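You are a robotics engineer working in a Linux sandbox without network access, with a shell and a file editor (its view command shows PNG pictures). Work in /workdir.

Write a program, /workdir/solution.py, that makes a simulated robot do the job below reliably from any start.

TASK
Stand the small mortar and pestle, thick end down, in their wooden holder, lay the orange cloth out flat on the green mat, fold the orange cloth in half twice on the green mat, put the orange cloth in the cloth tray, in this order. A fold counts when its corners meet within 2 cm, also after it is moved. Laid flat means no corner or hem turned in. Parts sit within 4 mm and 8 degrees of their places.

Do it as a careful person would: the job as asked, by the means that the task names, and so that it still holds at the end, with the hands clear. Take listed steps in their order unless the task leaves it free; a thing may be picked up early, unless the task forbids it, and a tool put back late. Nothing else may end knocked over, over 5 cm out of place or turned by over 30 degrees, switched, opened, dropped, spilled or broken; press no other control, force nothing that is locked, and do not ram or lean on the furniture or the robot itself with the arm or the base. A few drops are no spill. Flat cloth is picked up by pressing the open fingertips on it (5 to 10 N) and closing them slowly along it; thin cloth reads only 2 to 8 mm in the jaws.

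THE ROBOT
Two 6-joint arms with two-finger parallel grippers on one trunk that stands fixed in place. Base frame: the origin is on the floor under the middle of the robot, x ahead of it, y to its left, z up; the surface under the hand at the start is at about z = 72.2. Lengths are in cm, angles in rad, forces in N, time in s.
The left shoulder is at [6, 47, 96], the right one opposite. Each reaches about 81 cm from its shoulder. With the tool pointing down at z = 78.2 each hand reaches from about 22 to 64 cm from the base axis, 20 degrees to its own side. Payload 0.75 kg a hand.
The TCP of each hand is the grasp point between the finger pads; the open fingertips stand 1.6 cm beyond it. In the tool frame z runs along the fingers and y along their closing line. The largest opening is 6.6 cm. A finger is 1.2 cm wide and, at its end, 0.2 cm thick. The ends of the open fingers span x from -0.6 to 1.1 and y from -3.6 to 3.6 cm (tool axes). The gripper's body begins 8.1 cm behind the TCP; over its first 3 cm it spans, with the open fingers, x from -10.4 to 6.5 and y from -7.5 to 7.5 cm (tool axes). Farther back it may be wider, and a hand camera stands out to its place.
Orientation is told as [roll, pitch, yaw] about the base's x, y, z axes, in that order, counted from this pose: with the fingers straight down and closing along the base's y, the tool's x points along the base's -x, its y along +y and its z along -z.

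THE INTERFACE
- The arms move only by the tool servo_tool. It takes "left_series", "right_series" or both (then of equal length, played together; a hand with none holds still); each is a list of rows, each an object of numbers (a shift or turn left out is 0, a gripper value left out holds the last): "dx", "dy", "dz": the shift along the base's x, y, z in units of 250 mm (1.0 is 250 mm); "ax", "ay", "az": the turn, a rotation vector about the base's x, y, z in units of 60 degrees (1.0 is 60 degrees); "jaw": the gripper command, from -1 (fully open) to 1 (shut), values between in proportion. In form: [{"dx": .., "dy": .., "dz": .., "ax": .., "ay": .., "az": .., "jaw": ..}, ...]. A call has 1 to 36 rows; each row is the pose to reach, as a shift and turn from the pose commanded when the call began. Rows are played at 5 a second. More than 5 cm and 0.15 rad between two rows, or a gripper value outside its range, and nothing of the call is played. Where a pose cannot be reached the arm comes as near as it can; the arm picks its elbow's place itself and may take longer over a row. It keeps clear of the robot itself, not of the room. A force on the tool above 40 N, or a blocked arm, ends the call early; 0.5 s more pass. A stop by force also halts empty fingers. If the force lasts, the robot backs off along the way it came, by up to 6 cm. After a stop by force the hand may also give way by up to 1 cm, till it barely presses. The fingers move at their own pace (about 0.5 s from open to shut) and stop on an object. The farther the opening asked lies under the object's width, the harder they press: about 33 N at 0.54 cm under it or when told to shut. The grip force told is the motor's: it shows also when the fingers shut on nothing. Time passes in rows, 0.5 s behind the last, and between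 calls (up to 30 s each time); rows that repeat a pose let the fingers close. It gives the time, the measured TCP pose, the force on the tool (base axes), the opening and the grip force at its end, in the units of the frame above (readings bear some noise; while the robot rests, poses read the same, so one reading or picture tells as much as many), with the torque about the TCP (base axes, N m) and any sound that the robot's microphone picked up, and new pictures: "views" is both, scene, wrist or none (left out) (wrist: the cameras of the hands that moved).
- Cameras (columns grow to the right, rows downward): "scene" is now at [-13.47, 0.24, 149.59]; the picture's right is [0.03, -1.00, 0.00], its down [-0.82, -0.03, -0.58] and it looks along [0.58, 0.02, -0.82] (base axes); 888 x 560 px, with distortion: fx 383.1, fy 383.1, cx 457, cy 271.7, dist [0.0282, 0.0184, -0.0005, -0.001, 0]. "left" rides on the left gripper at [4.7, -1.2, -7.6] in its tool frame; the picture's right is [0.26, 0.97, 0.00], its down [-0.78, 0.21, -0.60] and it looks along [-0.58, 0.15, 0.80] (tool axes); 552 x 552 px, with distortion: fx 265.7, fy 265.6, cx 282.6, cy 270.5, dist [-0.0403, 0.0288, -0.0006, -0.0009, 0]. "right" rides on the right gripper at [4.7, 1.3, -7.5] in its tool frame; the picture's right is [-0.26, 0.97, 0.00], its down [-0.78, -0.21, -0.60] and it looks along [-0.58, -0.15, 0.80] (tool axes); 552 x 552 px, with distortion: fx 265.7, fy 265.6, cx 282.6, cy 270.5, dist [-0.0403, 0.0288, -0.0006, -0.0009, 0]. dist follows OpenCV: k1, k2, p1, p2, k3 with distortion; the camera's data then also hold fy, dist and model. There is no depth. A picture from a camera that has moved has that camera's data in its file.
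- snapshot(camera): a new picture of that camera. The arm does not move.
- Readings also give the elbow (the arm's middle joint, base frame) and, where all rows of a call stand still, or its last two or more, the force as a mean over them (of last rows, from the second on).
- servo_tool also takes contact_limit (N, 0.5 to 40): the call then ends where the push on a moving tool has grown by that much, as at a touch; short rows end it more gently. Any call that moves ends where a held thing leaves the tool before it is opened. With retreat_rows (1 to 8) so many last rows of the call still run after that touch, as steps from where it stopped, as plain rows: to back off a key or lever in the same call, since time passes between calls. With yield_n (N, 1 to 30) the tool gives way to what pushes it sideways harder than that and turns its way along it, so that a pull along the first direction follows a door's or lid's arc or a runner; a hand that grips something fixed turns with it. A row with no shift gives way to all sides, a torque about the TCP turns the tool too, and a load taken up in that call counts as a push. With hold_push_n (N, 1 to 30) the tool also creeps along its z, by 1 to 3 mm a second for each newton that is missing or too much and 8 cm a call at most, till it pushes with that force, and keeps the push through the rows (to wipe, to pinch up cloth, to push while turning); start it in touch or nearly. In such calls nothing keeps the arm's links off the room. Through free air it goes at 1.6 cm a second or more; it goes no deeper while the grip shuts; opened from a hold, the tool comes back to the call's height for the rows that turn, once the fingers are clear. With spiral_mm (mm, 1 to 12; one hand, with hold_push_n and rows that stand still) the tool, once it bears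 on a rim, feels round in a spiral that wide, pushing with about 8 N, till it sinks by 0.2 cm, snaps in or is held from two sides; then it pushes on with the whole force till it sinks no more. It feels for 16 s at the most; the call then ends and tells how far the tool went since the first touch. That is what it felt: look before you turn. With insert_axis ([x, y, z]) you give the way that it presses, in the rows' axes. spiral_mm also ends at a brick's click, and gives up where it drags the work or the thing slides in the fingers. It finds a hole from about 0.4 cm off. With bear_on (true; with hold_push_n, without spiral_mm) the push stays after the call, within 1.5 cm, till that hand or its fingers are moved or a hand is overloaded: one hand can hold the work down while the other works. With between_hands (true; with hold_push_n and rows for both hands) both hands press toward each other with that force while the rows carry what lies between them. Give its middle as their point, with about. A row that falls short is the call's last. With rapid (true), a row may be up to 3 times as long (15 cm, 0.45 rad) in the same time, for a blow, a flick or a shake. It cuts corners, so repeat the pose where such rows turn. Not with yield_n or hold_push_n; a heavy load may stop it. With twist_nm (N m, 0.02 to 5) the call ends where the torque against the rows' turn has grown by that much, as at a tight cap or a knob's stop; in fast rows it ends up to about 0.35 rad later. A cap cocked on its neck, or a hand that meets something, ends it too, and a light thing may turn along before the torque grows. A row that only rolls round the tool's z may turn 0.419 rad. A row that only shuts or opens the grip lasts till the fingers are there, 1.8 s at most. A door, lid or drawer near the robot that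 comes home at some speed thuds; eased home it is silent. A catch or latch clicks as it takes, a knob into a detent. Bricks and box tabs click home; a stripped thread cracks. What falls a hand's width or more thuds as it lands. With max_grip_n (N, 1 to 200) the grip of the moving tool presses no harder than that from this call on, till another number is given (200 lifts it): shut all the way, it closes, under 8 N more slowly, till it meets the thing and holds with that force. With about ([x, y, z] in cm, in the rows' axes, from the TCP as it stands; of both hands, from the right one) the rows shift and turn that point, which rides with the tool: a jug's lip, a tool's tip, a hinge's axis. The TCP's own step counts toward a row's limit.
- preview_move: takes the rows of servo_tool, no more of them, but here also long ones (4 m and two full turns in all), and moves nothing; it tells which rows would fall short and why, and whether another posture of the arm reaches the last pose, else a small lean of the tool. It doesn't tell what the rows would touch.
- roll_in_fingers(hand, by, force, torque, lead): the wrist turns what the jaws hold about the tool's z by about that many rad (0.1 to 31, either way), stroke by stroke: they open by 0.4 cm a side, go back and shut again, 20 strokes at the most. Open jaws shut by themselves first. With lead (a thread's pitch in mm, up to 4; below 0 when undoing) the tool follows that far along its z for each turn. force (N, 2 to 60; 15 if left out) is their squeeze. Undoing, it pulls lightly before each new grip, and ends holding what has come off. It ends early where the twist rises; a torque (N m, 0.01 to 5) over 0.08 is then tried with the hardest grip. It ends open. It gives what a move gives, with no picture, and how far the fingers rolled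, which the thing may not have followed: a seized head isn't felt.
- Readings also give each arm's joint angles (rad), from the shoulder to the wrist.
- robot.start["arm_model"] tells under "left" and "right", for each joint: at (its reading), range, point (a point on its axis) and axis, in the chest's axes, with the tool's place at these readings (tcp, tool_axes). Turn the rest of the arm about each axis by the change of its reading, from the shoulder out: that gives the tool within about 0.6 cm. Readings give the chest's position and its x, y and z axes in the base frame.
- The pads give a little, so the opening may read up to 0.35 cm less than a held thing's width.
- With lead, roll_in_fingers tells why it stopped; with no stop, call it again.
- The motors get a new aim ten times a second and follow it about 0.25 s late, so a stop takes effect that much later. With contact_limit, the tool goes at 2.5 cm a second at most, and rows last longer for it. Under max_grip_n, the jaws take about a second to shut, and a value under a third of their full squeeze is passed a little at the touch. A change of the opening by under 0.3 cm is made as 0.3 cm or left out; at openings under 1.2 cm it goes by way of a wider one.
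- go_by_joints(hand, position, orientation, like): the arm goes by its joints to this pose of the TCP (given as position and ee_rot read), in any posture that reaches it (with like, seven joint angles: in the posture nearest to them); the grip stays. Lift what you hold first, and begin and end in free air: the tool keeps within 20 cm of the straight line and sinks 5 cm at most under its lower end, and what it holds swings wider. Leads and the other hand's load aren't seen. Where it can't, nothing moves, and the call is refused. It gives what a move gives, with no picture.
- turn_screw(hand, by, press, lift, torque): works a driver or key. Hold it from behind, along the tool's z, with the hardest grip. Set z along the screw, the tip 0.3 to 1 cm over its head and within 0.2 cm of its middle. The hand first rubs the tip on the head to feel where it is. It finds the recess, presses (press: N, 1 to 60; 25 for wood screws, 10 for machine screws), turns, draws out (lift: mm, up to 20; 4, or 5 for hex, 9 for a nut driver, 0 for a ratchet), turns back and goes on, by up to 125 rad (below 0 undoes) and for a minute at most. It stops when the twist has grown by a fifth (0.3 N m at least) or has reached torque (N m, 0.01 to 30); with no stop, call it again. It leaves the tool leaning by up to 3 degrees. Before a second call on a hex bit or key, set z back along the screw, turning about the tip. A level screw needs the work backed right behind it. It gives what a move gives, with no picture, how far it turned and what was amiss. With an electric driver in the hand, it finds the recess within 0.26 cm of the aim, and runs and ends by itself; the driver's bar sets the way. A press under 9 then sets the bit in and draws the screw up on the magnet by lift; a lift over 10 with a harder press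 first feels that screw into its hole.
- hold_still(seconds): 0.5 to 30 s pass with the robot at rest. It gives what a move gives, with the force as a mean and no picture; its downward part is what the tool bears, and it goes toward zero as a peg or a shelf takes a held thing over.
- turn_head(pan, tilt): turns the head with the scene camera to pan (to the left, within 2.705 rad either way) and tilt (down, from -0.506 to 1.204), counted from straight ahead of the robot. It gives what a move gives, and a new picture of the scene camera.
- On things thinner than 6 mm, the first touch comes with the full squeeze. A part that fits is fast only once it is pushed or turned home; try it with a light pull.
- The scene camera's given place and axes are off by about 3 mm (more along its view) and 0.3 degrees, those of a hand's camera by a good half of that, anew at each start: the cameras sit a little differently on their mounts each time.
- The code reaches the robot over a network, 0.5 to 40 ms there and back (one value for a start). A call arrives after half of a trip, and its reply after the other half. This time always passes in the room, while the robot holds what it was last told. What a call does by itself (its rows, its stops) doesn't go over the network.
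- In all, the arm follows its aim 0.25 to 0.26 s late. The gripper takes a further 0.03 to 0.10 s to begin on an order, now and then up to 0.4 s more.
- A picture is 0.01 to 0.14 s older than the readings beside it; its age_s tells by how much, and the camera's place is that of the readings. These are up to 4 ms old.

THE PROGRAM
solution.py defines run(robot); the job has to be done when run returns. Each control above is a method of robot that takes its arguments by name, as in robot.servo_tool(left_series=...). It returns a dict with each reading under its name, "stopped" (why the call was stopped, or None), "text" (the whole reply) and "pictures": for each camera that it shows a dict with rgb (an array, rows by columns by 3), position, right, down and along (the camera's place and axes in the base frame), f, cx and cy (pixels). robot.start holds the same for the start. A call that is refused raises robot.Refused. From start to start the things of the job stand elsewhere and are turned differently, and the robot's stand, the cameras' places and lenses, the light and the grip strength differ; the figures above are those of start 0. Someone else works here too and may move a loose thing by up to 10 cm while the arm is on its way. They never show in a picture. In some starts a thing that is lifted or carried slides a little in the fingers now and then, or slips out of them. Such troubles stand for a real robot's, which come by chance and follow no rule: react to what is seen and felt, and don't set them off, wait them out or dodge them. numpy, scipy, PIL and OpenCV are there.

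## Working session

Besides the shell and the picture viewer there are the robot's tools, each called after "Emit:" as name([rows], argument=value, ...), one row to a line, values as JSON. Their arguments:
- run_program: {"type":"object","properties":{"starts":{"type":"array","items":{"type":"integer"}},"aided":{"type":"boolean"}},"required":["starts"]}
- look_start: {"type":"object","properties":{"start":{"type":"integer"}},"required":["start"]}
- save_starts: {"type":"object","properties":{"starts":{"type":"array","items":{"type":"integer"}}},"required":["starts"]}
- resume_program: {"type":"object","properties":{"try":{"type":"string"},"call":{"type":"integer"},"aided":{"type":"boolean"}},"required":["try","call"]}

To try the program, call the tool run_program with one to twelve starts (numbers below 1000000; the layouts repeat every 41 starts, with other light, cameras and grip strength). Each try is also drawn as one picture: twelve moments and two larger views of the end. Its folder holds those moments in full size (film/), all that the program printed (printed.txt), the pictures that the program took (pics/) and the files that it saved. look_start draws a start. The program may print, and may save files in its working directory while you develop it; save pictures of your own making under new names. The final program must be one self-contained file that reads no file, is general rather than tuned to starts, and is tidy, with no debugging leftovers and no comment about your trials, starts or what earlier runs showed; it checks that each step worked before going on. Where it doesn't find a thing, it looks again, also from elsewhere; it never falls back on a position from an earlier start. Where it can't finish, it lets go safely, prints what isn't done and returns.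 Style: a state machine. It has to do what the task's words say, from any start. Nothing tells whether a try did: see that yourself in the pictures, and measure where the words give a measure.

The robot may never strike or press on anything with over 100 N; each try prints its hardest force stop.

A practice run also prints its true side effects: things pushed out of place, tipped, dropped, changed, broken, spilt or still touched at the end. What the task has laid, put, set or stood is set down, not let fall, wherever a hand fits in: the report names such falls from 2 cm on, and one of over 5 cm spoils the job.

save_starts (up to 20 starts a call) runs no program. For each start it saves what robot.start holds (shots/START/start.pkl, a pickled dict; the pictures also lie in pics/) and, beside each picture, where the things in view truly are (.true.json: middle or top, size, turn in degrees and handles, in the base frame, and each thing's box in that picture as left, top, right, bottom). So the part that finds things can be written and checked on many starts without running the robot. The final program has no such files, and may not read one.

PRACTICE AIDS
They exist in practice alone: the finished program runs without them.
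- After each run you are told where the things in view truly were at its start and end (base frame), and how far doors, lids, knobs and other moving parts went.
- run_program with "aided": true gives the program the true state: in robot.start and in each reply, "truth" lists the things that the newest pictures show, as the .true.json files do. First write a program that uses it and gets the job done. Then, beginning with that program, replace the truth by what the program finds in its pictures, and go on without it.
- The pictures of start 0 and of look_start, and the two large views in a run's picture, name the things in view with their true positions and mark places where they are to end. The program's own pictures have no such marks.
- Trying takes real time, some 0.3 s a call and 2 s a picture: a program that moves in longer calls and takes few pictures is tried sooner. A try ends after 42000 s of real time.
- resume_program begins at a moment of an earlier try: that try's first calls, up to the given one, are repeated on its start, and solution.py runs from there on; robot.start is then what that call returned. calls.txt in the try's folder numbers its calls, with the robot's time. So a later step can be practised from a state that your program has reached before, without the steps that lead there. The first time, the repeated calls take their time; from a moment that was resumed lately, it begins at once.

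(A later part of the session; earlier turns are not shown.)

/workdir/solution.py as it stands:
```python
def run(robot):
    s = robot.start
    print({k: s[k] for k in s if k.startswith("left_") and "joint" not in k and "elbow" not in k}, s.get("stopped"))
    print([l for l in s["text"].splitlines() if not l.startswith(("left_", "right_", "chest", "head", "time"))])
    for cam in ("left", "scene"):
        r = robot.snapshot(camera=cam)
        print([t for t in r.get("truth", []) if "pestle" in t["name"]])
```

Emit:
resume_program(try="122_start317", call=139, aided=true)

```text
start 317: the program ran to its end; ended at 156 s after 2 calls; force stops 0; side effects: mc pestle is still touched; picture: runs/129_start317/film.png
truly, at the start (base frame, cm): small cream mortar middle [32.0, 38.1, 73.7], turned -70.0 degrees; small cream pestle middle [25.8, 31.8, 75.5], turned -95.0 degrees; orange cloth middle [43.2, 44.8, 73.9], its own corners [[48.1, 41.0, 72.1], [39.8, 36.2, 72.1], [41.4, 41.1, 78.1], [49.0, 55.8, 72.2]], 24% lying open; green mat top [41.5, 8.0, 72.2], turned -90.0 degrees; cloth tray top [45.0, -24.5, 72.4], turned -90.0 degrees; wooden mortar holder middle [28.0, -23.5, 73.7], turned -90.0 degrees; cloth tray middle [45.0, -24.5, 73.2], turned -90.0 degrees
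truly, at the end (base frame, cm): small cream mortar middle [28.1, -19.8, 74.5], turned -101.0 degrees; small cream pestle middle [28.4, 0.1, 75.7], turned -91.0 degrees; orange cloth middle [43.2, 44.8, 73.9], its own corners [[48.1, 41.0, 72.1], [39.8, 36.2, 72.1], [41.4, 41.1, 78.1], [49.0, 55.8, 72.2]], 24% lying open; cloth tray top [45.0, -24.5, 72.4], turned -90.0 degrees; wooden mortar holder middle [28.1, -23.9, 73.7], turned -90.0 degrees; cloth tray middle [45.0, -24.5, 73.2], turned -90.0 degrees
{'left_position': [29.34, -0.38, 79.26], 'left_ee_rot': [-0.035, -0.017, -0.26], 'left_contact_force': [-2.8, 10.7, 10.4], 'left_ft_torque': [-0.06, -0.19, -0.04], 'left_grip_width': 1.25, 'left_grip_force': 33.2} None
["left joints allow a turn about the tool's z of: [3.84, -2.094]"]
[{'name': 'small cream pestle', 'centre': [28.4, 0.1, 75.7], 'size': [2.0, 2.0, 7.0], 'yaw': -91.0, 'tilt': 20, 'foot_top_z': [72.0, 79.4]}]
[{'name': 'small cream pestle', 'centre': [28.4, 0.1, 75.7], 'size': [2.0, 2.0, 7.0], 'yaw': -91.0, 'tilt': 20, 'foot_top_z': [72.0, 79.4]}]
```

Emit:
resume_program(try="123_start334", call=117, aided=true)

```text
start 334: the program ran to its end; ended at 130 s after 2 calls; force stops 0; side effects: mc pestle is still touched; picture: runs/130_start334/film.png
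truly, at the start (base frame, cm): small cream mortar middle [33.3, 34.3, 73.7], turned -107.0 degrees; small cream pestle middle [25.7, 46.7, 75.5], turned 114.0 degrees; orange cloth middle [46.1, 40.1, 74.2], its own corners [[52.3, 38.0, 72.2], [44.3, 33.7, 72.1], [43.5, 42.2, 75.4], [45.5, 54.4, 72.1]], 21% lying open; green mat top [41.5, 8.0, 72.2], turned -90.0 degrees; cloth tray top [45.0, -24.5, 72.4], turned -90.0 degrees; wooden mortar holder middle [28.0, -23.5, 73.7], turned -90.0 degrees; cloth tray middle [45.0, -24.5, 73.2], turned -90.0 degrees
truly, at the end (base frame, cm): small cream mortar middle [28.1, -19.0, 74.5], turned -107.0 degrees; small cream pestle middle [25.7, 46.8, 75.5], turned 114.0 degrees; orange cloth middle [46.1, 40.1, 74.2], its own corners [[52.3, 38.0, 72.2], [44.3, 33.7, 72.1], [43.5, 42.2, 75.4], [45.5, 54.4, 72.1]], 21% lying open; green mat top [41.5, 8.0, 72.2], turned -90.0 degrees; cloth tray top [45.0, -24.5, 72.4], turned -90.0 degrees; wooden mortar holder middle [28.0, -23.2, 73.7], turned -90.0 degrees; cloth tray middle [45.0, -24.5, 73.2], turned -90.0 degrees
{'left_position': [25.97, 46.46, 77.04], 'left_ee_rot': [0.035, -0.003, -0.375], 'left_contact_force': [3.4, 0.0, 0.9], 'left_mean force': [3.41, 0.09, 0.57], 'left_ft_torque': [0.0, 0.21, 0.11], 'left_grip_width': 1.45, 'left_grip_force': 24.8} None
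["left joints allow a turn about the tool's z of: [2.094, -2.618]"]
[{'name': 'small cream pestle', 'centre': [25.7, 46.8, 75.5], 'size': [2.0, 2.0, 7.0], 'yaw': 114.0, 'tilt': 1, 'foot_top_z': [72.0, 79.0]}]
[{'name': 'small cream pestle', 'centre': [25.7, 46.8, 75.5], 'size': [2.0, 2.0, 7.0], 'yaw': 114.0, 'tilt': 1, 'foot_top_z': [72.0, 79.0]}]
```

Emit:
resume_program(try="123_start334", call=119, aided=true)

```text
start 334: the program ran to its end; ended at 136 s after 2 calls; force stops 0; side effects: mc pestle is still touched; picture: runs/131_start334/film.png
truly, at the start (base frame, cm): small cream mortar middle [33.3, 34.3, 73.7], turned -107.0 degrees; small cream pestle middle [25.7, 46.7, 75.5], turned 114.0 degrees; orange cloth middle [46.1, 40.1, 74.2], its own corners [[52.3, 38.0, 72.2], [44.3, 33.7, 72.1], [43.5, 42.2, 75.4], [45.5, 54.4, 72.1]], 21% lying open; green mat top [41.5, 8.0, 72.2], turned -90.0 degrees; cloth tray top [45.0, -24.5, 72.4], turned -90.0 degrees; wooden mortar holder middle [28.0, -23.5, 73.7], turned -90.0 degrees; cloth tray middle [45.0, -24.5, 73.2], turned -90.0 degrees
truly, at the end (base frame, cm): small cream mortar middle [28.1, -19.0, 74.5], turned -107.0 degrees; small cream pestle middle [26.4, 1.1, 75.4], turned 111.0 degrees; orange cloth middle [46.1, 40.1, 74.2], its own corners [[52.3, 38.0, 72.2], [44.3, 33.7, 72.1], [43.5, 42.2, 75.4], [45.5, 54.4, 72.1]], 21% lying open; cloth tray top [45.0, -24.5, 72.4], turned -90.0 degrees; wooden mortar holder middle [28.0, -23.2, 73.7], turned -90.0 degrees; cloth tray middle [45.0, -24.5, 73.2], turned -90.0 degrees
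{'left_position': [28.26, 0.05, 78.78], 'left_ee_rot': [0.049, -0.045, -0.347], 'left_contact_force': [-4.5, 11.2, 1.7], 'left_ft_torque': [-0.14, -0.08, -0.11], 'left_grip_width': 1.25, 'left_grip_force': 22.0} None
["left joints allow a turn about the tool's z of: [3.84, -2.094]"]
[{'name': 'small cream pestle', 'centre': [26.4, 1.1, 75.4], 'size': [2.0, 2.0, 7.0], 'yaw': 111.0, 'tilt': 36, 'foot_top_z': [71.8, 79.1]}]
[{'name': 'small cream pestle', 'centre': [26.4, 1.1, 75.4], 'size': [2.0, 2.0, 7.0], 'yaw': 111.0, 'tilt': 36, 'foot_top_z': [71.8, 79.1]}]
```

Emit:
resume_program(try="123_start331", call=112, aided=true)

```text
start 331: the program ran to its end; ended at 127 s after 2 calls; force stops 0; side effects: mc pestle is still touched; picture: runs/132_start331/film.png
truly, at the start (base frame, cm): small cream mortar middle [28.4, 29.6, 73.7], turned -89.0 degrees; small cream pestle middle [23.9, 39.4, 75.5], turned 176.0 degrees; orange cloth middle [39.2, 35.7, 73.8], its own corners [[44.5, 31.4, 72.1], [35.0, 28.9, 72.1], [39.9, 28.5, 78.1], [44.3, 47.7, 72.1]], 26% lying open; green mat top [36.5, 3.0, 72.2], turned -90.0 degrees; cloth tray top [40.0, -29.5, 72.4], turned -90.0 degrees; wooden mortar holder middle [23.0, -28.5, 73.7], turned -90.0 degrees; cloth tray middle [40.0, -29.5, 73.2], turned -90.0 degrees
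truly, at the end (base frame, cm): small cream mortar middle [22.6, -24.5, 74.5], turned -91.0 degrees; small cream pestle middle [26.8, 0.7, 75.6], turned -179.0 degrees; orange cloth middle [39.2, 35.7, 73.8], its own corners [[44.5, 31.4, 72.1], [35.0, 28.9, 72.1], [39.9, 28.5, 78.1], [44.3, 47.7, 72.1]], 26% lying open; cloth tray top [40.0, -29.5, 72.4], turned -90.0 degrees; wooden mortar holder middle [22.7, -28.7, 73.7], turned -89.0 degrees; cloth tray middle [40.0, -29.5, 73.2], turned -90.0 degrees; leaflet middle [71.1, 6.0, 85.3], turned 90.0 degrees
{'left_position': [28.08, 0.63, 79.1], 'left_ee_rot': [0.017, 0.007, -0.297], 'left_contact_force': [-5.1, 11.4, 2.7], 'left_ft_torque': [-0.21, -0.03, 0.0], 'left_grip_width': 1.25, 'left_grip_force': 24.0} None
["left joints allow a turn about the tool's z of: [3.84, -2.094]"]
[{'name': 'small cream pestle', 'centre': [26.8, 0.7, 75.6], 'size': [2.0, 2.0, 7.0], 'yaw': -179.0, 'tilt': 29, 'foot_top_z': [71.9, 79.3]}]
[{'name': 'small cream pestle', 'centre': [26.8, 0.7, 75.6], 'size': [2.0, 2.0, 7.0], 'yaw': -179.0, 'tilt': 29, 'foot_top_z': [71.9, 79.3]}]
```

Emit:
resume_program(try="122_start317", call=133, aided=true)

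```text
start 317: the program ran to its end; ended at 152 s after 2 calls; force stops 0; side effects: mc pestle is still touched; picture: runs/133_start317/film.png
truly, at the start (base frame, cm): small cream mortar middle [32.0, 38.1, 73.7], turned -70.0 degrees; small cream pestle middle [25.8, 31.8, 75.5], turned -95.0 degrees; orange cloth middle [43.2, 44.8, 73.9], its own corners [[48.1, 41.0, 72.1], [39.8, 36.2, 72.1], [41.4, 41.1, 78.1], [49.0, 55.8, 72.2]], 24% lying open; green mat top [41.5, 8.0, 72.2], turned -90.0 degrees; cloth tray top [45.0, -24.5, 72.4], turned -90.0 degrees; wooden mortar holder middle [28.0, -23.5, 73.7], turned -90.0 degrees; cloth tray middle [45.0, -24.5, 73.2], turned -90.0 degrees
truly, at the end (base frame, cm): small cream mortar middle [28.1, -19.8, 74.5], turned -101.0 degrees; small cream pestle middle [27.8, 0.2, 75.8], turned -90.0 degrees; orange cloth middle [43.2, 44.8, 73.9], its own corners [[48.1, 41.0, 72.1], [39.8, 36.2, 72.1], [41.4, 41.1, 78.1], [49.0, 55.8, 72.2]], 24% lying open; cloth tray top [45.0, -24.5, 72.4], turned -90.0 degrees; wooden mortar holder middle [28.1, -23.9, 73.7], turned -90.0 degrees; cloth tray middle [45.0, -24.5, 73.2], turned -90.0 degrees
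{'left_position': [28.23, -0.35, 79.9], 'left_ee_rot': [-0.017, -0.005, -0.265], 'left_contact_force': [-5.0, 13.1, 6.3], 'left_ft_torque': [-0.07, -0.06, 0.01], 'left_grip_width': 1.25, 'left_grip_force': 33.2} None
["left joints allow a turn about the tool's z of: [3.84, -2.094]"]
[{'name': 'small cream pestle', 'centre': [27.8, 0.2, 75.8], 'size': [2.0, 2.0, 7.0], 'yaw': -90.0, 'tilt': 9, 'foot_top_z': [72.1, 79.4]}]
[{'name': 'small cream pestle', 'centre': [27.8, 0.2, 75.8], 'size': [2.0, 2.0, 7.0], 'yaw': -90.0, 'tilt': 9, 'foot_top_z': [72.1, 79.4]}]
```

```bash
cd /workdir && cp dev/solution_v122.py solution.py && cmp solution.py runs/123_start340/solution.py && cmp solution.py runs/122_start317/solution.py && python3 -m py_compile solution.py && echo "restored, identical to the tried file"; wc -l solution.py; tail -8 solution.py; cd dev && python3 corners4.py 120
```

```text
restored, identical to the tried file
2428 solution.py

def run(robot):
    job = Job(robot)
    job.work()
    if job.not_done():
        print("Not done:", "; ".join(job.not_done()))
        if job.troubles:
            print("Last trouble:", job.troubles[-1][1])
```

View /tmp/m.png

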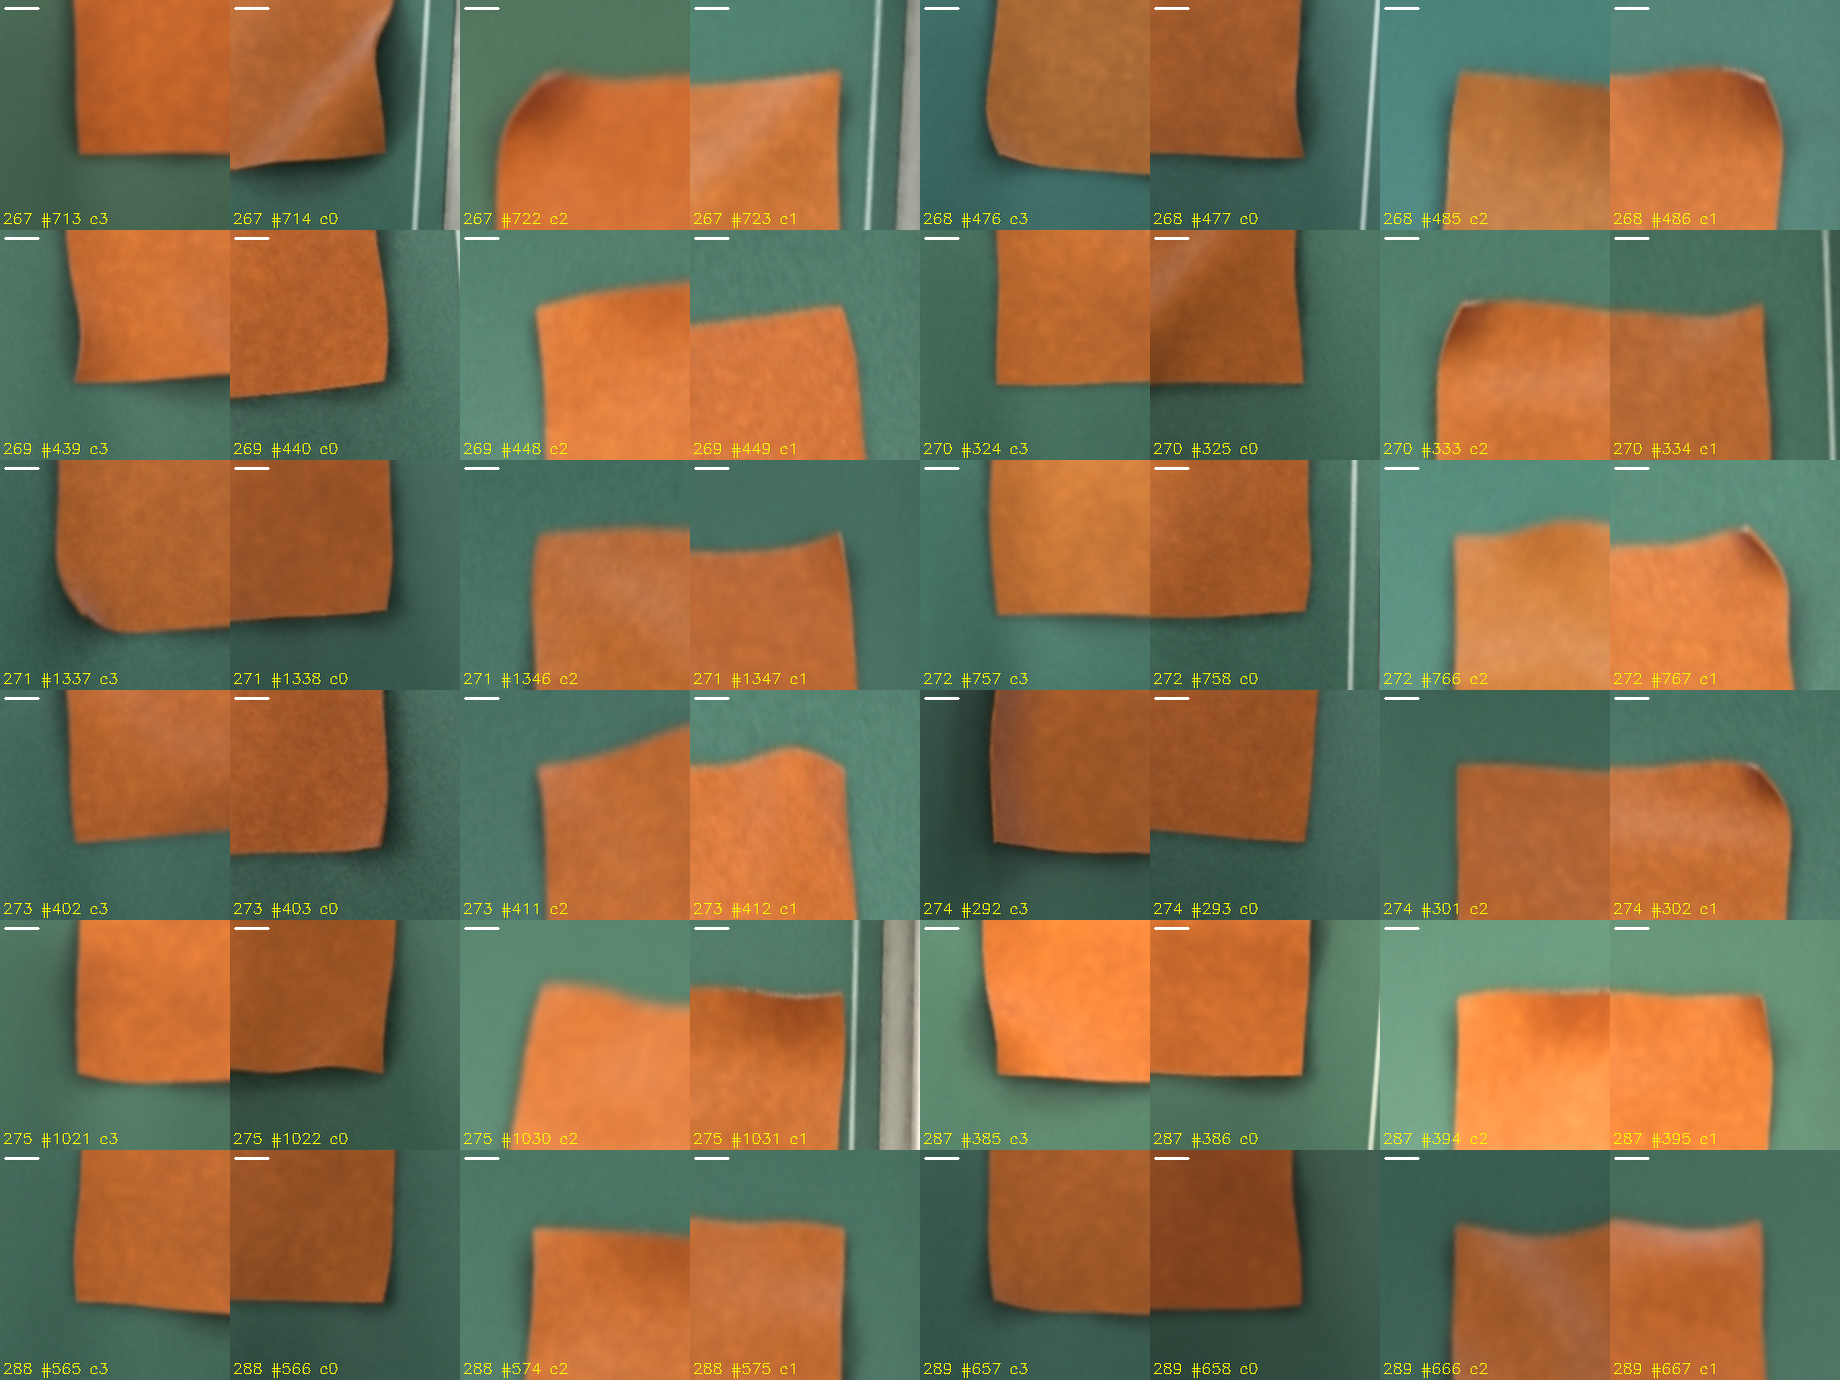

